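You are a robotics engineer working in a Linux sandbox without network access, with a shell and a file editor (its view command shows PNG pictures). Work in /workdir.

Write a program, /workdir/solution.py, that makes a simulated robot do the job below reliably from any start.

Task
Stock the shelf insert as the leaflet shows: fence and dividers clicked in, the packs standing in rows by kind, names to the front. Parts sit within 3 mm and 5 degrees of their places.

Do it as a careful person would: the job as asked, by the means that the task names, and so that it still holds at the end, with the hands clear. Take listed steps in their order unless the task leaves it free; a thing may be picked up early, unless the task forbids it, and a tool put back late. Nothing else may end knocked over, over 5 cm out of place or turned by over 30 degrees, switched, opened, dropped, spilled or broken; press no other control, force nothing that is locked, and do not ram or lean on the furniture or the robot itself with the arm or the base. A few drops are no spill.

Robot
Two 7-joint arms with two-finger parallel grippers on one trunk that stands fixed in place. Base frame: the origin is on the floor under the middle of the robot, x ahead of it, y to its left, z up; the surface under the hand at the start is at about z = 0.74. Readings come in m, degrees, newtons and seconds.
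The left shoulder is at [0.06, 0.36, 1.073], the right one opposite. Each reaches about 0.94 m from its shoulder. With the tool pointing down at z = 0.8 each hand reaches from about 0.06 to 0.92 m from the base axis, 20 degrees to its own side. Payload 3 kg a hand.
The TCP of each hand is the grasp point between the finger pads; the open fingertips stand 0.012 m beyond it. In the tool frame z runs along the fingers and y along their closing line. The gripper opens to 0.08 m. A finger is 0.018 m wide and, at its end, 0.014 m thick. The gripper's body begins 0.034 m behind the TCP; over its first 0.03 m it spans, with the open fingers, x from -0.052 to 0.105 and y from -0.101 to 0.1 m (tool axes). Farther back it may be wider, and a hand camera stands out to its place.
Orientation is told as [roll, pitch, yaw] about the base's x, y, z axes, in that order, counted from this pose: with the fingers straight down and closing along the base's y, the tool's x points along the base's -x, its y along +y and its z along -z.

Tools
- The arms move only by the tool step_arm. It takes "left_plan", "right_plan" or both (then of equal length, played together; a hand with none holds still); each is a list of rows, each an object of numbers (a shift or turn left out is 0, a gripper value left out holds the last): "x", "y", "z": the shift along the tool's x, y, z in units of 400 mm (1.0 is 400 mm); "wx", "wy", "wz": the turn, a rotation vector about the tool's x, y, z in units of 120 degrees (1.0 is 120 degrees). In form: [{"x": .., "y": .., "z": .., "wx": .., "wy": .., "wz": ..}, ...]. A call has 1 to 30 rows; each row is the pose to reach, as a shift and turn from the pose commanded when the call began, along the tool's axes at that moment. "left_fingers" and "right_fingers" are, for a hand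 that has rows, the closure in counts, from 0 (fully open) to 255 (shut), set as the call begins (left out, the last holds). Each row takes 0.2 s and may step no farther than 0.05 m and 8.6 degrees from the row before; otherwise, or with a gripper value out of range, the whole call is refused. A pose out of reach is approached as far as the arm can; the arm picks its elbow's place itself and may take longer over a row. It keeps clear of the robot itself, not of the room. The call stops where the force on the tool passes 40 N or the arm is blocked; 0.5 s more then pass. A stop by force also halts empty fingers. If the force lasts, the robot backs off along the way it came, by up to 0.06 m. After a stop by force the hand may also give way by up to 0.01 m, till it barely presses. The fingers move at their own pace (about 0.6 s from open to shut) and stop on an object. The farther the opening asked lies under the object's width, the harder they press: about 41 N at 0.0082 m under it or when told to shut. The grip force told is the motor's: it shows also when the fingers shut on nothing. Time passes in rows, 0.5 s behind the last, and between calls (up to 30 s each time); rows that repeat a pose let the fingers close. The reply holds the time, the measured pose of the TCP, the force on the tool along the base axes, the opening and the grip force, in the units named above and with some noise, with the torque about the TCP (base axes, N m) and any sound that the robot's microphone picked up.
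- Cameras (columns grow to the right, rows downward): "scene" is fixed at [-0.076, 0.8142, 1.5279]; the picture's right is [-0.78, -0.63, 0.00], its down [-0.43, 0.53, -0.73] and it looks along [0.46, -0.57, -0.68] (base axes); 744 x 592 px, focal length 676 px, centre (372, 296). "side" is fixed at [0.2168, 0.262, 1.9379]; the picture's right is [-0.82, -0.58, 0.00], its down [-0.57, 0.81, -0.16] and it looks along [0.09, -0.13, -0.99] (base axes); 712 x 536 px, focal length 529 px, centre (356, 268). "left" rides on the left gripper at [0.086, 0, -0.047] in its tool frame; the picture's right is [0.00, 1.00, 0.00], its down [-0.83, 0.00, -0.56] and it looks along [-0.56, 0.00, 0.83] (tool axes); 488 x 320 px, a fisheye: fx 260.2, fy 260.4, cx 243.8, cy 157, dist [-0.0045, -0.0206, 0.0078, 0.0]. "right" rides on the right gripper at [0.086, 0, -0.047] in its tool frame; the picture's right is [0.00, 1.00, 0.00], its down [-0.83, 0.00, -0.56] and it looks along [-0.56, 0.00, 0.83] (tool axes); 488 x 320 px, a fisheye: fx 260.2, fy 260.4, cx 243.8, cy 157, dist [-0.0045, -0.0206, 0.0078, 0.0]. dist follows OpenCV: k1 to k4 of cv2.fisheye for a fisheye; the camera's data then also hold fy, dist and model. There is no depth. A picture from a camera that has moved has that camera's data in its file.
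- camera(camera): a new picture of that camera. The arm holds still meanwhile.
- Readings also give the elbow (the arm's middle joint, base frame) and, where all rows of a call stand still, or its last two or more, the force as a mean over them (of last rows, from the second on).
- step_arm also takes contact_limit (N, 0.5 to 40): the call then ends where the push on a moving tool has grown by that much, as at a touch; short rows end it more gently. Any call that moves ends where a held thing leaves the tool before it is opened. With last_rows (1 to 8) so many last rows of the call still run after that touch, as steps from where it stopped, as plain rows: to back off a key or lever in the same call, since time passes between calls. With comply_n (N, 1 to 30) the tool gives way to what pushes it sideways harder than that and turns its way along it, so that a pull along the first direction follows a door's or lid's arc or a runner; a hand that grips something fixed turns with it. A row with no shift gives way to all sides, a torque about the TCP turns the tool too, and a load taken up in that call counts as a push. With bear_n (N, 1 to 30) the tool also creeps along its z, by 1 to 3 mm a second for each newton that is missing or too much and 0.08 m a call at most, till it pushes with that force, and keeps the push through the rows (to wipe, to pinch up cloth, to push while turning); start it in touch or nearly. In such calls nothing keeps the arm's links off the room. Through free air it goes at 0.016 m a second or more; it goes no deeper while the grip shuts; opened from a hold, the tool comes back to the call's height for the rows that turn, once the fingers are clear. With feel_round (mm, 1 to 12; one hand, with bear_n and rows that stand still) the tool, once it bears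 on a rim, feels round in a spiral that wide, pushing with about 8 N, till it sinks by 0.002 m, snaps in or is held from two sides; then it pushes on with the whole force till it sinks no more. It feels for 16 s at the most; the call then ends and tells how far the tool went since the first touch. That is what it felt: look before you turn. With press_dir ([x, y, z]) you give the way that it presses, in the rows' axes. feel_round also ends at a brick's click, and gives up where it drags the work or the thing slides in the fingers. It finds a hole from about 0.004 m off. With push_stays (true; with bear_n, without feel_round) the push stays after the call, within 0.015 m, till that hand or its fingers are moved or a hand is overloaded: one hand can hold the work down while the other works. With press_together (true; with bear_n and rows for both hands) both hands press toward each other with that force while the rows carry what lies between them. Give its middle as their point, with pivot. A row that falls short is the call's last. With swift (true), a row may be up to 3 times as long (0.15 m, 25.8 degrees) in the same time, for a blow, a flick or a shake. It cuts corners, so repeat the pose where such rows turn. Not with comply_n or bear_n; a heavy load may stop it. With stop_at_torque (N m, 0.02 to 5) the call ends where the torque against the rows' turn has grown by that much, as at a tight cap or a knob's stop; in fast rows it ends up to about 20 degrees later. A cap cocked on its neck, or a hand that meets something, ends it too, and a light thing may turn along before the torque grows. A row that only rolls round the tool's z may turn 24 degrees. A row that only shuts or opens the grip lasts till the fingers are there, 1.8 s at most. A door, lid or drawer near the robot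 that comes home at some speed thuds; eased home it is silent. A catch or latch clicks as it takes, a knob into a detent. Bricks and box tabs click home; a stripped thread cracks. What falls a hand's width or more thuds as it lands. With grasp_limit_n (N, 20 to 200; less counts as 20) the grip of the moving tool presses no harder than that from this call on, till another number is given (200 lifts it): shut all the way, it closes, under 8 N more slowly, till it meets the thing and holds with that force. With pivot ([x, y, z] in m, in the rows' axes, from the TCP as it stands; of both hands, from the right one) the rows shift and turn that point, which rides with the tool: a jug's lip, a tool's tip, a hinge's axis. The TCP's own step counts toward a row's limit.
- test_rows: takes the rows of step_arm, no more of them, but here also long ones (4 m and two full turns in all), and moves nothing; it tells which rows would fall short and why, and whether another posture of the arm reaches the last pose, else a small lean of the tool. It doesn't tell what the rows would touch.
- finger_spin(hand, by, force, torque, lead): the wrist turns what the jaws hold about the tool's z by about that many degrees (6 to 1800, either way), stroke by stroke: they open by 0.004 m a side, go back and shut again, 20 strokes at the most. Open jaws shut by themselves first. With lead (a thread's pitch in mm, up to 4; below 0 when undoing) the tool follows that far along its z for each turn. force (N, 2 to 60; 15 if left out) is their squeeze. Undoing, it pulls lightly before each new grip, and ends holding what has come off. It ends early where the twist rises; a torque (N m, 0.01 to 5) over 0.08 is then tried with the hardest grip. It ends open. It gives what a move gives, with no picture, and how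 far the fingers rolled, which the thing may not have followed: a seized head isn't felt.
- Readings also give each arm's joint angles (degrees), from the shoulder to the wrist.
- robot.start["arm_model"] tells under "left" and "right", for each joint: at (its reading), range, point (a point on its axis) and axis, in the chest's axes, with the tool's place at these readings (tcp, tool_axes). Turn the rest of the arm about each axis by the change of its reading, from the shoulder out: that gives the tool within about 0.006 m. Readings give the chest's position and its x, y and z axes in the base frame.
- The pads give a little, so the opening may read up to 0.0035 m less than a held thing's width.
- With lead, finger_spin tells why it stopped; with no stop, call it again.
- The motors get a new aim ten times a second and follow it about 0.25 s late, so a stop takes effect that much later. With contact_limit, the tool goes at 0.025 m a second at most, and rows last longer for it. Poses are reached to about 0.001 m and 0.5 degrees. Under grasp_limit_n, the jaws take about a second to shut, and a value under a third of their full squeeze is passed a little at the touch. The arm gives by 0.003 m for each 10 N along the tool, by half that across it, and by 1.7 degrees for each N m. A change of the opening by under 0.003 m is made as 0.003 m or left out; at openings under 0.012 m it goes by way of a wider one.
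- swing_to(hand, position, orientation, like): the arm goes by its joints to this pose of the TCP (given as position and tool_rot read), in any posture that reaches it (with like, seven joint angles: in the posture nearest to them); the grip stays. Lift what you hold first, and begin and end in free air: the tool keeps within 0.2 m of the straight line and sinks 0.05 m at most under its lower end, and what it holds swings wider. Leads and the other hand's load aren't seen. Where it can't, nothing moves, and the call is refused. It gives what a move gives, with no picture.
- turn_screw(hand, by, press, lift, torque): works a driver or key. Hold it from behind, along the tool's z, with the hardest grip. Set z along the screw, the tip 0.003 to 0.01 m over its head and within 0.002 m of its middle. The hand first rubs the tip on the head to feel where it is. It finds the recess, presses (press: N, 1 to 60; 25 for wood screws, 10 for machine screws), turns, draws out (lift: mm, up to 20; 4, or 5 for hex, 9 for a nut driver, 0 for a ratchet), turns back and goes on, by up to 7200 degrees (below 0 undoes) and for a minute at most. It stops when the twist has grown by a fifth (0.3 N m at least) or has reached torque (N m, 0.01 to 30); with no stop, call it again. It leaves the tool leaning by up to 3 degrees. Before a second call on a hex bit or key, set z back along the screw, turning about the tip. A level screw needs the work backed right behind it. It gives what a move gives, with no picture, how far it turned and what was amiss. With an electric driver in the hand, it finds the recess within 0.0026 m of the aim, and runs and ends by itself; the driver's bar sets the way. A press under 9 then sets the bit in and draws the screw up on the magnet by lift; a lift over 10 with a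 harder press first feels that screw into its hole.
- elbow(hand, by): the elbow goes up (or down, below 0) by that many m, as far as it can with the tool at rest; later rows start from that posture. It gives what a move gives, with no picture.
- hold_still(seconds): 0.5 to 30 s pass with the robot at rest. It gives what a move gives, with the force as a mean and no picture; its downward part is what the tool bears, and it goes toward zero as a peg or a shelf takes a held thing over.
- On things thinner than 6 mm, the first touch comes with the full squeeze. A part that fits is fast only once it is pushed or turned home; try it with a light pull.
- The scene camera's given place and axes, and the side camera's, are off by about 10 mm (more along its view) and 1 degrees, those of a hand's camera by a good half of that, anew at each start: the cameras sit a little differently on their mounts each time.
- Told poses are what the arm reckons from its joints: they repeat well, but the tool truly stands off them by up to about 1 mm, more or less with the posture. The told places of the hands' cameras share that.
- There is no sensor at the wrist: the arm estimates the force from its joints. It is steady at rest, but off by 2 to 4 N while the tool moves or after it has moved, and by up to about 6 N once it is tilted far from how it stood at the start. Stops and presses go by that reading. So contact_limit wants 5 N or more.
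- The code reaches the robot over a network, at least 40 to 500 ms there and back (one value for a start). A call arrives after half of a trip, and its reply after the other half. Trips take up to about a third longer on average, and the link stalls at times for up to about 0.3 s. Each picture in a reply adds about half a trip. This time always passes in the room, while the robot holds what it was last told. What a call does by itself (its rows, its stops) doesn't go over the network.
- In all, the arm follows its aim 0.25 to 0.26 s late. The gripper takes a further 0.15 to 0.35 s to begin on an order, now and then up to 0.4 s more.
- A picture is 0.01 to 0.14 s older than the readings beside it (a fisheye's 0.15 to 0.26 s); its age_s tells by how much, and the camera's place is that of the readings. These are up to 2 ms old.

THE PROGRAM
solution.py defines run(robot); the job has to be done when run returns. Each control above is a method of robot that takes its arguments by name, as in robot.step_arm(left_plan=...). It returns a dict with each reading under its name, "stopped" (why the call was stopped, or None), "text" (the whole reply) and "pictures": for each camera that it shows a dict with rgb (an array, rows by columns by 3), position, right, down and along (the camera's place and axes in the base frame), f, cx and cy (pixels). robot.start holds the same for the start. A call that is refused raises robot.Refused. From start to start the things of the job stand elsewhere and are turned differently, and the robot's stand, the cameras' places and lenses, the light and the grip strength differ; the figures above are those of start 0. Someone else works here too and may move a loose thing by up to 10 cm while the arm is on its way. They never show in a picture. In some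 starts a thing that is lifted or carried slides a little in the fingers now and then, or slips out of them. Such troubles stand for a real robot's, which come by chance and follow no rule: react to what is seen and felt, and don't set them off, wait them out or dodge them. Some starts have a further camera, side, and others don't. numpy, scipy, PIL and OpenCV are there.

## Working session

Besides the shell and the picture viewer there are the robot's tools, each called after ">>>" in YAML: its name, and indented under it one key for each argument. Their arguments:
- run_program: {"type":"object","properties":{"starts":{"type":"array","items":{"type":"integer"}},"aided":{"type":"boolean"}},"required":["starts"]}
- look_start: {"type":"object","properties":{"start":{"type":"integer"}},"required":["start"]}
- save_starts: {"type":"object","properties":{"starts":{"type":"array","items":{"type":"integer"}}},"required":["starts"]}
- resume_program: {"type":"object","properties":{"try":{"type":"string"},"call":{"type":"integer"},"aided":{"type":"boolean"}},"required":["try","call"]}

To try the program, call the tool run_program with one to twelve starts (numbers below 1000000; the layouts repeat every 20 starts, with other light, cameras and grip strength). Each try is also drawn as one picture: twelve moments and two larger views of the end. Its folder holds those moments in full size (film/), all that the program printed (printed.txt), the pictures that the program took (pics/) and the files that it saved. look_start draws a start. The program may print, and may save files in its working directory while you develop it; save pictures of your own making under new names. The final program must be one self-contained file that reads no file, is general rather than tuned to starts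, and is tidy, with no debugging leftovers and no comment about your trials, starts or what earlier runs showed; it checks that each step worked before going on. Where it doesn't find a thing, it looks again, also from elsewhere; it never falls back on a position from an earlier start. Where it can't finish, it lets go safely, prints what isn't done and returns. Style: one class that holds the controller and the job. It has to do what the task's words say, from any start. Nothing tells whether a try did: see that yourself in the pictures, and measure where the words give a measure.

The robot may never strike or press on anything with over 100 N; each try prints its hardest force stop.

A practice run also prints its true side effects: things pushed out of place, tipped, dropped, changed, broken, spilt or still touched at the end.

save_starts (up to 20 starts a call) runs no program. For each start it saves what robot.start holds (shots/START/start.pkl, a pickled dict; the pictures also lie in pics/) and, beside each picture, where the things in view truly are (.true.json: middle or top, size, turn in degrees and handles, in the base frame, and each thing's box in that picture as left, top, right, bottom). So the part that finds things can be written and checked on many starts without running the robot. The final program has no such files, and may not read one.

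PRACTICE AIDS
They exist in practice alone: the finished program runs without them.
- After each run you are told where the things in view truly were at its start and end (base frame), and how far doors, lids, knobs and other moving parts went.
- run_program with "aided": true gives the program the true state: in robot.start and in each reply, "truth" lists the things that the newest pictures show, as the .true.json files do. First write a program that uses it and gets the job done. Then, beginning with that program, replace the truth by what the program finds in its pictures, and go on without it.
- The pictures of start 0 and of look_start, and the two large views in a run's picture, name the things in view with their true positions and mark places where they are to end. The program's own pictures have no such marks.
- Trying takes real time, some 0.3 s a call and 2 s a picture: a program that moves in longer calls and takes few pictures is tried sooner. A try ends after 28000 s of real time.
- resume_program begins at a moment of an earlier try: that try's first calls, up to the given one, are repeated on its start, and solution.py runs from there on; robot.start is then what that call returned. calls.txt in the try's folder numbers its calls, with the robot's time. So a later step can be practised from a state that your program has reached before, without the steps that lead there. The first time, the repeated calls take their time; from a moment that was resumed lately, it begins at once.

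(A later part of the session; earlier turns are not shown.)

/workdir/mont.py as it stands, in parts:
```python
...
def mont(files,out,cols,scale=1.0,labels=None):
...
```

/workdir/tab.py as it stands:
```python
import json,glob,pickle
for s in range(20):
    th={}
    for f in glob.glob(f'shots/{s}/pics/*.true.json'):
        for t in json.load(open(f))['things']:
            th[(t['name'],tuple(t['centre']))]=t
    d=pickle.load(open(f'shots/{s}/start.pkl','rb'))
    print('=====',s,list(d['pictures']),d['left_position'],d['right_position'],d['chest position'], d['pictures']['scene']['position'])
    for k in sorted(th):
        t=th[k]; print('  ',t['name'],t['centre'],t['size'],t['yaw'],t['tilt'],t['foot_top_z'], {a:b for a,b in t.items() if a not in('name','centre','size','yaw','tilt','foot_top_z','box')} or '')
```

```bash
cd /workdir && ls -la && cat base.py && cat ex4.py
```

```text
total 104
drwxr-xr-x  7 agent agent 4096 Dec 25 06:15 .
drwxr-xr-x 22 root  root  4096 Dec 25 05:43 ..
-rw-r--r--  1 agent agent 2120 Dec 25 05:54 base.py
-rw-r--r--  1 agent agent 1037 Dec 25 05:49 ex1.py
-rw-r--r--  1 agent agent 1829 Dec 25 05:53 ex2.py
-rw-r--r--  1 agent agent 3409 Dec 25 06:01 ex3.py
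-rw-r--r--  1 agent agent 6360 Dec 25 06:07 ex4.py
-rw-r--r--  1 agent agent 5918 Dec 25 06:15 ex5.py
-rw-r--r--  1 agent agent 4073 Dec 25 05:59 fitins.py
-rw-r--r--  1 agent agent 1905 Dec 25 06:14 kin.py
-rw-r--r--  1 agent agent  257 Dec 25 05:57 leaf.py
-rw-r--r--  1 agent agent 1419 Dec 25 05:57 leaf2.py
-rw-r--r--  1 agent agent  882 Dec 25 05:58 leaf3.py
-rw-r--r--  1 agent agent  775 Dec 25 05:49 mont.py
-rw-r--r--  1 agent agent  931 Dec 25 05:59 ortho.py
drwxr-xr-x  2 agent agent 4096 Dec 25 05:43 pics
drwxr-xr-x 14 agent agent 4096 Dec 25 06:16 runs
drwxr-xr-x 22 agent agent 4096 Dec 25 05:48 shots
-rw-r--r--  1 agent agent 8038 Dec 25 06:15 solution.py
drwxr-xr-x  3 agent agent 4096 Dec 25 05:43 start0
-rw-r--r--  1 agent agent  617 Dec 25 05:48 tab.py
drwxr-xr-x  2 agent agent 4096 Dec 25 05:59 v
-rw-r--r--  1 agent agent  857 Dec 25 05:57 vis0.py
import numpy as np, cv2, pickle
from scipy.spatial.transform import Rotation as Rot
R0=np.diag([-1.,1.,-1.])
def rpy(r,p,y): return Rot.from_euler('xyz',[r,p,y],degrees=True).as_matrix()@R0
class B:
    def __init__(s,robot):
        s.r=robot; s.last=robot.start; s.cmd={}
        for h in('left','right'): s.cmd[h]=s.pose(h)
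    def pose(s,h):
        return np.array(s.last[h+'_position']),rpy(*s.last[h+'_tool_rot'])
    def rows(s,h,way,step=0.045,ang=8.0):
        p0,Ra=s.cmd[h]; out=[]; p,R=p0,Ra
        for q,Q in way:
            q=np.array(q,float); w=Rot.from_matrix(R.T@Q).as_rotvec()
            n=max(1,int(np.ceil(max(np.linalg.norm(q-p)/step,np.degrees(np.linalg.norm(w))/ang))))
            for i in range(1,n+1):
                out.append((p+(q-p)*i/n,R@Rot.from_rotvec(w*i/n).as_matrix()))
            p,R=q,Q
        return out
    def enc(s,h,poses):
        p0,Ra=s.cmd[h]; out=[]
        for p,R in poses:
            d=Ra.T@(p-p0)/0.4; w=np.degrees(Rot.from_matrix(Ra.T@R).as_rotvec())/120
            out.append(dict(zip(('x','y','z','wx','wy','wz'),map(float,[*d,*w]))))
        return out
    def go(s,h,way,fingers=None,step=0.045,ang=8.0,hold=0,**kw):
        poses=s.rows(h,way,step,ang); poses+= [poses[-1]]*hold
        while poses:
            n=min(len(poses),18) if len(poses)>30 or np.degrees(np.linalg.norm(Rot.from_matrix(s.cmd[h][1].T@poses[-1][1]).as_rotvec()))>150 else len(poses)
            part,poses=poses[:n],poses[n:]
            a={h+'_plan':s.enc(h,part)}
            if fingers is not None: a[h+'_fingers']=int(fingers)
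            s.last=s.r.step_arm(**a,**kw)
            if s.last['stopped']:
                print('STOP',s.last['stopped']); s.cmd[h]=s.pose(h); return False
            s.cmd[h]=part[-1]
        return True
    def cam(s,c):
        s.lc=s.r.camera(camera=c); return s.lc['pictures'][c]
CP=np.array([0.086,0,-0.047])
def view(target,dist,tilt,yaw=0):
    "tool pose whose camera looks at target; tilt = degrees forward of straight down"
    R=rpy(0,-(tilt-34.18),yaw); al=R@np.array([-0.5617,0,0.8273])
    return np.array(target)-al*dist-R@CP,R
def cnt(w): return int(round(255*(1-np.clip(w,0,0.08)/0.08)))
def wrap(a): return (a+180)%360-180
SH={'left':np.array([0.06,0.36]),'right':np.array([0.06,-0.36])}
class J(B):
    def __init__(s,robot):
        super().__init__(robot); s.T=[]; s.held=None; s.rel=None; s.upd(robot.start,True)
    def upd(s,rep,first=False):
        used=set(); new=[]
        tr=rep.get('truth',[])
        pairs=sorted((np.linalg.norm(np.subtract(t['centre'],o['centre']))*(0.2 if o is s.held else 1),i,k) for i,t in enumerate(tr) for k,o in enumerate(s.T) if t['name']==o['name'])
        m={}
        for d,i,k in pairs:
            if i not in m and k not in used and (d<0.16 or first): m[i]=k; used.add(k)
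        for i,t in enumerate(tr):
            if i not in m: s.T.append(dict(t)); continue
            o=s.T[m[i]]; d=np.subtract(t['centre'],o['centre'])
            if o is not s.held and (np.abs(d).max()>0.0015 or abs(wrap(t['yaw']-o['yaw']))>1.5 or abs(t['tilt']-o['tilt'])>1):
                print('  MOVED',rep.get('time'),o['name'],o['centre'],o['yaw'],'->',t['centre'],t['yaw'],t['tilt'])
            o.update(t)
            if o is s.held and 'time' in rep:
                p,R=s.pose(s.h); rel=np.r_[R.T@(np.array(t['centre'])-p)*1000,t['tilt']]
                if s.rel is None or np.abs(rel-s.rel).max()>1.6: print('  INHAND',rep['time'],rel.round(1),'z',p[2],'w',rep[s.h+'_width']); s.rel=rel
    def go(s,h,way,**kw):
        ok=super().go(h,way,**kw); s.upd(s.last)
        if 'heard' in s.last['text']: print('  ',[x for x in s.last['text'].split('\n') if 'heard' in x])
        return ok
    def mv(s,h,p,yaw,**kw):
        y0=s.yaw[h]; p0=s.cmd[h][0]; n=int(abs(yaw-y0)//90)+1; p=np.array(p,float)
        ok=s.go(h,[(p0+(p-p0)*i/n,rpy(0,0,y0+(yaw-y0)*i/n)) for i in range(1,n+1)],**kw); s.yaw[h]=yaw
        e=np.linalg.norm(s.pose(h)[0]-p)
        if ok and e>0.003 and 'contact_limit' not in kw: print('  SHORT',round(e,4),p,yaw,s.last[h+'_joint angles'],s.last['text'][-300:].replace('\n',' ') if e>0.012 else '')
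        return ok
    def j7(s,h,p,yaw):
        d=np.array(p[:2])-SH[h]; az=np.degrees(np.arctan2(d[1],d[0])); return (yaw-az)*(1 if h=='left' else -1)
    def over(s,h,p,yaw): j=s.j7(h,p,yaw); return max(0,j-112,-202-j)
    def plan(s,h,c,yaw,dst,dyaw,sym=False):
        o=[]
        for k in range(-2,3):
            for m in range(-2,3):
                if sym or (k-m)%2==0: o.append((s.over(h,c,yaw+180*k)+s.over(h,dst,dyaw+180*m)+.01*abs(yaw+180*k-dyaw-180*m)+.01*abs(dyaw+180*m),yaw+180*k,dyaw+180*m))
        return min(o)[1:]
    def use(s,h):
        o='left' if h=='right' else 'right'
        if s.h!=h:
            sg=1 if o=='left' else -1
            p=s.cmd[o][0]; s.mv(o,[p[0],p[1],max(p[2],0.98)],s.yaw[o]); s.mv(o,[0.40,sg*0.55,1.05],0)
            if abs(s.last[o+'_joint angles'][2])>25:
                s.last=s.r.swing_to(hand=o,position=[0.40,sg*0.55,1.05],orientation=[0,0,0],like=[-25,-25,0,145,0,60,-25]); s.cmd[o]=s.pose(o); print('swing',s.last[o+'_joint angles'])
        s.h=h
    def carry(s,o,h,gz,yaw0,opening,dst,dyaw,sym,kw):
        s.use(h); s.mv(h,[*s.cmd[h][0][:2],max(0.93,s.cmd[h][0][2])],s.yaw[h])
        for k in range(3):
            c=np.array(o['centre']); a,b=s.plan(h,c,o['yaw']+yaw0,dst,dyaw,sym)
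            s.mv(h,[c[0],c[1],0.90],a,fingers=cnt(opening))
            if np.linalg.norm(c-o['centre'])>0.002: continue
            s.mv(h,[c[0],c[1],gz+0.04],a)
            if np.linalg.norm(c-o['centre'])<0.002: break
        if o['tilt']>5: print('LYING',o); return None
        s.mv(h,[c[0],c[1],gz],a,step=0.015,hold=1)
        s.go(h,[s.cmd[h]],fingers=255,hold=2,**kw); s.held=o; s.rel=None; s.upd(s.last); print('  w',s.last[h+'_width'],s.last[h+'_gripper_force'],a,b)
        for q,y in (([c[0],c[1],gz+0.02],a),([c[0],c[1],gz+0.105],a),([dst[0],dst[1],gz+0.105],b),([dst[0],dst[1],dst[2]+0.02],b)):
            if not s.mv(h,q,y,step=0.03) or s.last[h+'_width']<0.002:
                s.go(h,[s.cmd[h]],hold=4); print('LOST',o); s.held=None; s.mv(h,[*s.cmd[h][0][:2],0.93],s.yaw[h]); return None
        return b
def run(robot):
    s=J(robot); s.yaw={'left':0,'right':0}; s.h=None
    for h in('left','right'): s.mv(h,[0.45,0.3 if h=='left' else -0.3,1.08],0)
    for h in('left','right'): s.upd(s.r.camera(camera=h))
    s.upd(s.r.camera(camera='scene'))
    get=lambda n:[t for t in s.T if n in t['name'] and 'leaflet' not in t['name']]
    I=np.array(get('insert')[0]['centre']); I[2]=0.74
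    jobs=[(get('fence')[0],0.771,0,I+[-0.0915,0,0.039],-90)]
    for d in get('divider'): jobs.append((d,0.789,90,I+[0.019,0.057*np.sign(d['centre'][1]-I[1]),0.057],0))
    for o,gz,y0,dst,dy in jobs:
        h='left' if o['centre'][1]>I[1]-0.1 else 'right'; print('==',o['name'],h,s.last['time'])
        b=s.carry(o,h,gz,y0,0.016,dst,dy,True,{})
        if b is None: continue
        s.mv(h,dst+[0,0,0.005],b,step=0.01,hold=1)
        s.mv(h,dst-[0,0,0.012],b,step=0.002,contact_limit=30); print('  F',s.last[h+'_force'],s.last[h+'_position'])
        s.go(h,[(s.pose(h)[0],s.cmd[h][1])],hold=1)
        s.go(h,[s.cmd[h]],fingers=cnt(0.016),hold=2); print('  END',np.round((o['centre']-I)*1000,1),o['yaw'],o['tilt']); s.held=None
        s.mv(h,[dst[0],dst[1],0.93],b)
    for name,ly,n,pitch,top,th,dep in(('day',0.114,5,0.0411,0.079,0.035,0.010),('night',0,3,0.0672,0.079,0.057,0.010),('liner',-0.114,4,0.0512,0.068,0.045,0.008)):
        todo=get(name); far='right' if ly+I[1]>0 else 'left'
        todo.sort(key=lambda o:(o['centre'][1]>I[1])!=(far=='left'))
        for k,o in enumerate(todo):
            h='left' if o['centre'][1]>I[1] else 'right'; print('==',o['name'],h,s.last['time'])
            gz=0.74+top+0.012-dep; dst=I+[0.0153+(k-(n-1)/2)*pitch,ly,0.014+top+0.012+0.001]
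            b=s.carry(o,h,gz,0,th+0.018,dst,-90,False,dict(grasp_limit_n=30))
            if b is None: continue
            s.mv(h,dst,b,step=0.01,hold=2); c0=np.array(o['centre']); s.held=None
            w=s.last[h+'_width']
            s.last=s.r.step_arm(**{h+'_plan':[{}]*3,h+'_fingers':cnt(w+0.007)}); s.held=o; s.upd(s.last); s.held=None
            print('  END before',np.round((c0-dst)[:2]*1000,1),'after',np.round((o['centre']-dst)[:2]*1000,1),o['yaw'],o['tilt'],o['foot_top_z'])
            s.mv(h,[dst[0],dst[1],0.93],b)
    s.use('left' if s.h=='right' else 'right')
```

```bash
cd /workdir && cat vis0.py && cat fitins.py && cat kin.py && cat mont.py && ls runs
```

```text
import numpy as np,cv2,pickle
from scipy.spatial.transform import Rotation as Rot
def proj_cam(p,X):
    r=np.hypot(X[...,0],X[...,1])+1e-12; th=np.arctan2(r,X[...,2]); k=p['dist']; t2=th*th
    td=th*(1+t2*(k[0]+t2*(k[1]+t2*(k[2]+t2*k[3]))))
    return np.stack([p['f']*td*X[...,0]/r+p['cx'],p['fy']*td*X[...,1]/r+p['cy']],-1)
def campose(p,cal=None):
    R=np.stack([p['right'],p['down'],p['along']],1); U,_,V=np.linalg.svd(R); R=U@V; c=np.array(p['position'])
    if cal is not None: c=c+R@cal[:3]; R=R@Rot.from_rotvec(cal[3:6]).as_matrix()
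    return c,R
def proj(p,X,cal=None):
    c,R=campose(p,cal); return proj_cam(p,(X-c)@R)
def undist(p,f,W,H):
    u,v=np.meshgrid(np.arange(W),np.arange(H)); X=np.stack([(u-W/2)/f,(v-H/2)/f,np.ones_like(u)],-1)
    m=proj_cam(p,X).astype(np.float32); return cv2.remap(p['rgb'],m[...,0],m[...,1],cv2.INTER_CUBIC)
from vis0 import *
from scipy.optimize import least_squares
from scipy.ndimage import map_coordinates
import sys
S=[s for s in pickle.load(open(sys.argv[1],'rb')) if s['tag']=='ins']
G=dict(x=float(sys.argv[2]),y=float(sys.argv[3]),yaw=0,lx0=-122,lx1=-105,lw=45,lp=114,lz=11,fx=-124.5,W=173,bx=124.5,bz=42,sz=24,sx=-102,px=-84,pz=8,g0=48.5,g1=65.5,gz=4,lb=-102,wi=170,bi=121)
for h in 'lr':
    for i in range(6): G[h+str(i)]=0.
G['fl']=0;G['fr']=0
def seg(a,b,n): 
    a=np.array(a,float);b=np.array(b,float); t=(np.arange(n)[:,None]+.5)/n; return a+(b-a)*t,np.tile((b-a)/np.linalg.norm(b-a),(n,1))
def model(g,lv):
    E=[]
    for k in(-1,0,1):
        y0,y1=k*g['lp']-g['lw'],k*g['lp']+g['lw']; z=g['lz']
        E+=[('lab',[g['lx0'],y0+3,z],[g['lx0'],y1-3,z],10,None),('lab',[g['lx1'],y0+3,z],[g['lx1'],y1-3,z],10,None),('lab',[g['lx0']+3,y0,z],[g['lx1']-3,y0,z],4,None),('lab',[g['lx0']+3,y1,z],[g['lx1']-3,y1,z],4,None)]
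    if lv>0:
        W=g['W']
        E+=[('tab',[g['fx'],-W+5,0],[g['fx'],W-5,0],20,(-1,0,0)),('tab',[g['fx'],-W+5,g['lz']],[g['fx'],W-5,g['lz']],20,(1,0,0)),('tab',[g['bx'],-W+5,g['bz']],[g['bx'],W-5,g['bz']],20,(-1,0,0))]
        for s in(-1,1):
            E+=[('tab',[g['sx']+5,s*W,g['sz']],[110,s*W,g['sz']],15,(0,-s,0)),('tab',[g['sx']+5,s*W,0],[110,s*W,0],15,(0,s,0)),('tab',[g['fx']+3,s*W,g['lz']],[g['sx']-12,s*W,g['lz']],3,(0,-s,0))]
    return E
def world(g,P):
    return P/1000@Rot.from_euler('z',g['yaw'],degrees=True).as_matrix().T+[g['x']/1000,g['y']/1000,.74]
def pr(g,s,P):
    h=s['hand'][0]; cal=np.array([g[h+str(i)] for i in range(6)])*np.array([1e-3]*3+[np.pi/180]*3)
    p=dict(s['pic']); p['f']*=1+g['f'+h]/100; p['fy']*=1+g['f'+h]/100
    return proj(p,world(g,P),cal)
def pts(g,lv):
    E=model(g,lv); o=[seg(a,b,n) for _,a,b,n,_ in E]
    return np.vstack([x[0] for x in o]),np.vstack([x[1] for x in o]),np.concatenate([[e[0]]*e[3] for e in E]),np.vstack([np.tile(e[4] or (0,0,0),(e[3],1)) for e in E])
for s in S:
    im=s['pic']['rgb'].astype('f4'); s['sat']=cv2.GaussianBlur((im.max(2)-im.min(2))/(im.max(2)+10),(0,0),.7)
    s['im']=cv2.GaussianBlur(im,(0,0),.6)
def measure(g,lv,R):
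    P,T,kind,vis=pts(g,lv); M=[]
    for s in S:
        u=pr(g,s,P); t=pr(g,s,P+T)-u; t/=np.linalg.norm(t,axis=1,keepdims=True); n=np.stack([-t[:,1],t[:,0]],1)
        c=(campose(s['pic'])[0]-world(g,P))
        ok=(u[:,0]>8)&(u[:,0]<480)&(u[:,1]>8)&(u[:,1]<235)&(((c*vis).sum(1)>0.02)|~vis.any(1))
        d=np.arange(-R,R+.01,.25); q=u[:,None]+n[:,None]*d[:,None]
        if R>4: pf=map_coordinates(s['sat'],[q[...,1],q[...,0]],order=1); gr=abs(np.gradient(pf,axis=1))*100
        else:
            pf=np.stack([map_coordinates(s['im'][...,k],[q[...,1],q[...,0]],order=3) for k in range(3)],-1); gr=np.linalg.norm(np.gradient(pf,axis=1),axis=2)
        j=gr.argmax(1); ok&=(j>0)&(j<len(d)-1)&(gr.max(1)>1.5); j=j.clip(1,len(d)-2); i=np.arange(len(j))
        a,b,c=gr[i,j-1],gr[i,j],gr[i,j+1]; off=d[j]+.25*.5*(a-c)/(a-2*b+c-1e-9)
        M.append((ok,u+n*off[:,None],n))
    return M
def fit(names,lv,R):
    M=measure(G,lv,R)
    def res(v):
        g=dict(G); g.update(zip(names,v)); P=pts(g,lv)[0]
        return np.concatenate([((pr(g,s,P[ok])-m[ok])*n[ok]).sum(1) for s,(ok,m,n) in zip(S,M)])
    r=least_squares(res,[G[n] for n in names],loss='soft_l1' if R>4 else 'cauchy',f_scale=.4 if R<4 else 1,max_nfev=15); G.update(zip(names,r.x))
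    print(len(r.fun),np.median(abs(r.fun)).round(3),{n:round(float(G[n]),2) for n in names}); return M
cal=[h+str(i) for h in 'lr' for i in range(6)]
if __name__=='__main__':
    for R in(12,9,6): fit(['x','y','yaw']+cal,0,R)
    for R in(5,3,2): fit(['x','y','yaw','lx0','lw','lp','lz']+cal,0,R)
    for R in(5,3,2): M=fit(['x','y','yaw','lx0','lx1','lw','lp','lz','W','bx','bz','sz']+cal,1,R)
    for R in(2,): M=fit(['x','y','yaw','lx0','lx1','lw','lp','lz','W','bx','bz','sz','fl','fr']+cal,1,R)
    P=pts(G,1)[0]
    for s,(ok,m,n) in zip(S,M):
        r=((pr(G,s,P[ok])-m[ok])*n[ok]).sum(1); print(np.median(abs(r)).round(2),end=' ')
    pickle.dump(G,open('v/G.pkl','wb'))
import numpy as np,pickle
from scipy.spatial.transform import Rotation as Rot
from base import rpy
class K:
    def __init__(s,m,chest):
        s.at=np.radians(m['at']); s.lo,s.hi=np.radians(m['range']).T; s.P=np.array(m['point'])+chest; s.A=np.array(m['axis']); s.A/=np.linalg.norm(s.A,axis=1,keepdims=True)
        s.tcp=np.array(m['tcp'])+chest; s.R=np.array(m['tool_axes']).T
    def fk(s,q):
        R=np.eye(3);t=np.zeros(3);P=[];A=[]
        Rs=Rot.from_rotvec(s.A*(q-s.at)[:,None]).as_matrix()
        for i in range(7):
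            P.append(R@s.P[i]+t);A.append(R@s.A[i]); t=t+R@(s.P[i]-Rs[i]@s.P[i]); R=R@Rs[i]
        return R@s.tcp+t,R@s.R,np.array(P),np.array(A)
    def ik(s,p,R,q,n=60,g=0.0):
        q=q.copy()
        for it in range(n):
            x,Q,P,A=s.fk(q); e=np.r_[p-x,0.3*Rot.from_matrix(R@Q.T).as_rotvec()]
            J=np.vstack([np.cross(A,x-P).T,0.3*A.T]); Ji=J.T@np.linalg.inv(J@J.T+1e-4*np.eye(6))
            dq=Ji@e
            if g and it<n-8:
                gr=np.exp(-(q-s.lo)/.15)-np.exp(-(s.hi-q)/.15); dq+=(np.eye(7)-Ji@J)@gr*g
            q=np.clip(q+dq*min(1,.3/(abs(dq).max()+1e-9)),s.lo,s.hi)
        return q,np.linalg.norm(e)
if __name__=='__main__':
    d=pickle.load(open('shots/8/start.pkl','rb')); k=K(d['arm_model']['right'],np.array(d['chest position']))
    rng=np.random.default_rng(0)
    for p,yaw in(([0.273,-0.413,0.805],91),([0.323,-0.335,0.81],6)):
      for tilt in(0,15,-15,30,-30):
        R=rpy(0,tilt,yaw); sol=[]
        for i in range(14):
            q,e=k.ik(np.array(p),R,np.radians([0,-20,0,150,0,50,-yaw])+rng.normal(0,.6,7)*[1,.3,1,.1,1.5,.3,1],g=.5)
            if e<1e-3: sol.append((np.degrees(min((q-k.lo).min(),(k.hi-q).min())).round(0),np.degrees(q).round(0).tolist(),k.fk(q)[2][3].round(2).tolist()))
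        sol.sort(reverse=True); print(p,tilt)
        for x in sol[:1]+sol[len(sol)//2:len(sol)//2+1]: print('   ',*x)
import sys,cv2,numpy as np
def mont(files,out,cols,scale=1.0,labels=None):
    ims=[cv2.imread(f) if isinstance(f,str) else f for f in files]
    ims=[cv2.resize(i,None,fx=scale,fy=scale,interpolation=cv2.INTER_CUBIC if scale>1 else cv2.INTER_AREA) for i in ims]
    h=max(i.shape[0] for i in ims); w=max(i.shape[1] for i in ims)
    rows=(len(ims)+cols-1)//cols
    M=np.zeros((rows*h,cols*w,3),np.uint8)
    for k,i in enumerate(ims):
        r,c=divmod(k,cols); M[r*h:r*h+i.shape[0],c*w:c*w+i.shape[1]]=i
        if labels: cv2.putText(M,str(labels[k]),(c*w+4,r*h+16),cv2.FONT_HERSHEY_SIMPLEX,0.5,(0,255,255),1)
    cv2.imwrite(out,M)
if __name__=='__main__':
    mont(sys.argv[4:],sys.argv[1],int(sys.argv[2]),float(sys.argv[3]),[f.split('/')[-1] for f in sys.argv[4:]])
002_start1
003_start12
004_start12
005_start12
006_start12
007_start12
008_start1
008_start12
008_start2
008_start3
008_start4
008_start5
```

View /workdir/start0/pics/000_scene.png

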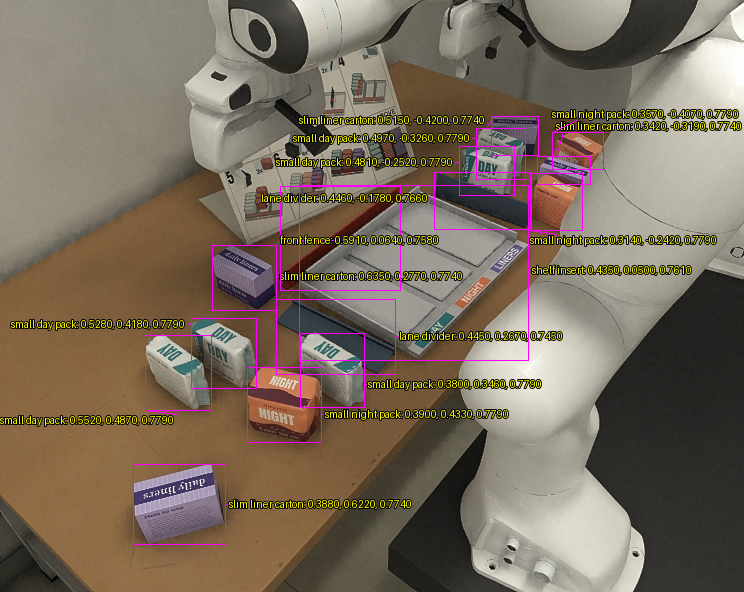

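```bash
cd /workdir && python -c "
from mont import mont
mont([f'shots/{i}/pics/000_scene.png' for i in range(20)],'v/m.png',5,0.5,list(range(20)))
mont([f'shots/{i}/pics/000_left.png' for i in range(20)],'v/m2.png',4,0.9,list(range(20)))
" ; ls shots/0/pics; python tab.py | head -60
```

```text
000_left.json
000_left.png
000_left.true.json
000_right.json
000_right.png
000_right.true.json
000_scene.json
000_scene.png
000_scene.true.json
000_side.json
000_side.png
000_side.true.json
===== 0 ['scene', 'right', 'left', 'side'] [0.5166, 0.296, 1.052] [0.49, -0.183, 1.0337] [0.0001, -0.0001, 1.0729] [-0.076   0.8142  1.5279]
   front fence [0.591, 0.064, 0.758] [0.336, 0.016, 0.036] -90.0 0 [0.74, 0.776] 
   lane divider [0.445, 0.267, 0.745] [0.016, 0.201, 0.052] 94.0 97 [0.734, 0.757] 
   lane divider [0.446, -0.178, 0.766] [0.016, 0.201, 0.052] -86.0 0 [0.74, 0.792] 
   shelf insert [0.435, 0.05, 0.761] [0.346, 0.249, 0.042] -90.0 0 [0.74, 0.782] 
   slim liner carton [0.342, -0.319, 0.774] [0.094, 0.045, 0.068] -176.0 0 [0.74, 0.808] 
   slim liner carton [0.388, 0.622, 0.774] [0.094, 0.045, 0.068] 56.0 0 [0.74, 0.808] 
   slim liner carton [0.515, -0.42, 0.774] [0.094, 0.045, 0.068] -146.0 0 [0.74, 0.808] 
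   slim liner carton [0.635, 0.277, 0.774] [0.094, 0.045, 0.068] -178.0 0 [0.74, 0.808] 
   small day pack [0.38, 0.346, 0.779] [0.097, 0.035, 0.079] 0.0 0 [0.74, 0.819] 
   small day pack [0.481, -0.252, 0.779] [0.097, 0.035, 0.079] -170.0 0 [0.74, 0.819] 
   small day pack [0.497, -0.326, 0.779] [0.097, 0.035, 0.079] -1.0 0 [0.74, 0.819] 
   small day pack [0.528, 0.418, 0.779] [0.097, 0.035, 0.079] -176.0 0 [0.74, 0.819] 
   small day pack [0.552, 0.487, 0.779] [0.097, 0.035, 0.079] -1.0 0 [0.74, 0.819] 
   small night pack [0.314, -0.242, 0.779] [0.095, 0.057, 0.079] -3.0 0 [0.74, 0.819] 
   small night pack [0.357, -0.407, 0.779] [0.095, 0.057, 0.079] 164.0 0 [0.74, 0.819] 
   small night pack [0.39, 0.433, 0.779] [0.095, 0.057, 0.079] -158.0 0 [0.74, 0.819] 
===== 1 ['scene', 'right', 'left', 'side'] [0.5438, 0.2196, 1.0366] [0.5756, -0.2345, 1.0457] [-0.0001, -0.0, 1.0732] [ 0.0411 -1.0186  1.6744]
   front fence [0.707, -0.002, 0.758] [0.336, 0.016, 0.036] -82.0 0 [0.74, 0.776] 
   lane divider [0.487, 0.205, 0.766] [0.016, 0.201, 0.052] -92.0 0 [0.74, 0.792] 
   lane divider [0.533, -0.212, 0.766] [0.016, 0.201, 0.052] -96.0 0 [0.74, 0.792] 
   shelf insert [0.534, 0.0, 0.761] [0.346, 0.249, 0.042] -90.0 0 [0.74, 0.782] 
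   slim liner carton [0.413, 0.519, 0.774] [0.094, 0.045, 0.068] -38.0 0 [0.74, 0.808] 
   slim liner carton [0.461, -0.365, 0.774] [0.094, 0.045, 0.068] -179.0 0 [0.74, 0.808] 
   slim liner carton [0.735, -0.267, 0.774] [0.094, 0.045, 0.068] -44.0 0 [0.74, 0.808] 
   slim liner carton [0.793, 0.225, 0.774] [0.094, 0.045, 0.068] 110.0 0 [0.74, 0.808] 
   small day pack [0.506, 0.269, 0.779] [0.097, 0.035, 0.079] -16.0 0 [0.74, 0.819] 
   small day pack [0.541, 0.49, 0.779] [0.097, 0.035, 0.079] -27.0 0 [0.74, 0.819] 
   small day pack [0.582, -0.383, 0.779] [0.097, 0.035, 0.079] -167.0 0 [0.74, 0.819] 
   small day pack [0.611, -0.293, 0.779] [0.097, 0.035, 0.079] -174.0 0 [0.74, 0.819] 
   small day pack [0.693, 0.357, 0.779] [0.097, 0.035, 0.079] -179.0 0 [0.74, 0.819] 
   small night pack [0.483, 0.361, 0.779] [0.095, 0.057, 0.079] 175.0 0 [0.74, 0.819] 
   small night pack [0.492, -0.286, 0.779] [0.095, 0.057, 0.079] 5.0 0 [0.74, 0.819] 
   small night pack [0.506, -0.476, 0.779] [0.095, 0.057, 0.079] -145.0 0 [0.74, 0.819] 
===== 2 ['scene', 'right', 'left', 'side'] [0.5312, 0.2175, 0.9848] [0.6284, -0.2324, 1.0811] [-0.0001, -0.0001, 1.0729] [ 0.1109 -0.8112  1.5143]
   front fence [0.6, -0.019, 0.758] [0.336, 0.016, 0.036] -89.0 0 [0.74, 0.776] 
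   lane divider [0.449, -0.209, 0.766] [0.016, 0.201, 0.052] -92.0 0 [0.74, 0.792] 
   lane divider [0.49, 0.229, 0.766] [0.016, 0.201, 0.052] -95.0 0 [0.74, 0.792] 
   shelf insert [0.434, 0.0, 0.761] [0.346, 0.249, 0.042] -90.0 0 [0.74, 0.782] 
   slim liner carton [0.313, 0.456, 0.774] [0.094, 0.045, 0.068] -15.0 0 [0.74, 0.808] 
   slim liner carton [0.336, -0.565, 0.774] [0.094, 0.045, 0.068] 9.0 0 [0.74, 0.808] 
   slim liner carton [0.491, -0.473, 0.774] [0.094, 0.045, 0.068] 80.0 0 [0.74, 0.808] 
   slim liner carton [0.62, 0.296, 0.774] [0.094, 0.045, 0.068] -6.0 0 [0.74, 0.808] 
   small day pack [0.324, 0.226, 0.779] [0.097, 0.035, 0.079] 2.0 0 [0.74, 0.819] 
   small day pack [0.459, -0.289, 0.779] [0.097, 0.035, 0.079] 5.0 0 [0.74, 0.819] 
   small day pack [0.488, 0.47, 0.779] [0.097, 0.035, 0.079] -25.0 0 [0.74, 0.819] 
   small day pack [0.542, -0.367, 0.779] [0.097, 0.035, 0.079] 22.0 0 [0.74, 0.819] 
   small day pack [0.577, 0.376, 0.779] [0.097, 0.035, 0.079] -174.0 0 [0.74, 0.819] 
   small night pack [0.312, -0.301, 0.779] [0.095, 0.057, 0.079] 0.0 0 [0.74, 0.819] 
   small night pack [0.34, 0.365, 0.779] [0.095, 0.057, 0.079] -174.0 0 [0.74, 0.819] 
   small night pack [0.391, -0.401, 0.779] [0.095, 0.057, 0.079] -81.0 0 [0.74, 0.819] 
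===== 3 ['scene', 'right', 'left', 'side'] [0.4854, 0.2183, 1.0308] [0.5581, -0.1512, 0.9859] [-0.0001, -0.0, 1.0729] [0.0305 0.8487 1.4623]
   front fence [0.606, 0.003, 0.758] [0.336, 0.016, 0.036] -87.0 0 [0.74, 0.776] 
   lane divider [0.423, -0.169, 0.766] [0.016, 0.201, 0.052] -97.0 0 [0.74, 0.792] 
   lane divider [0.473, 0.27, 0.766] [0.016, 0.201, 0.052] -90.0 0 [0.74, 0.792] 
   shelf insert [0.435, 0.05, 0.761] [0.346, 0.249, 0.042] -90.0 0 [0.74, 0.782] 
   slim liner carton [0.333, -0.332, 0.774] [0.094, 0.045, 0.068] 169.0 0 [0.74, 0.808] 
   slim liner carton [0.355, 0.585, 0.774] [0.094, 0.045, 0.068] -129.0 0 [0.74, 0.808] 
   slim liner carton [0.685, 0.381, 0.774] [0.094, 0.045, 0.068] -98.0 0 [0.74, 0.808] 
   slim liner carton [0.696, -0.24, 0.774] [0.094, 0.045, 0.068] 91.0 0 [0.74, 0.808] Traceback (most recent call last):
  File "/workdir/tab.py", line 10, in <module>
    t=th[k]; print('  ',t['name'],t['centre'],t['size'],t['yaw'],t['tilt'],t['foot_top_z'], {a:b for a,b in t.items() if a not in('name','centre','size','yaw','tilt','foot_top_z','box')} or '')
             ~~~~~^^^^^^^^^^^^^^^^^^^^^^^^^^^^^^^^^^^^^^^^^^^^^^^^^^^^^^^^^^^^^^^^^^^^^^^^^^^^^^^^^^^^^^^^^^^^^^^^^^^^^^^^^^^^^^^^^^^^^^^^^^^^^^^^^^^^^^^^^^^^^^^^^^^^^^^^^^^^^^^^^^^^^^^^^^^^^^^
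BrokenPipeError: [Errno 32] Broken pipe
```

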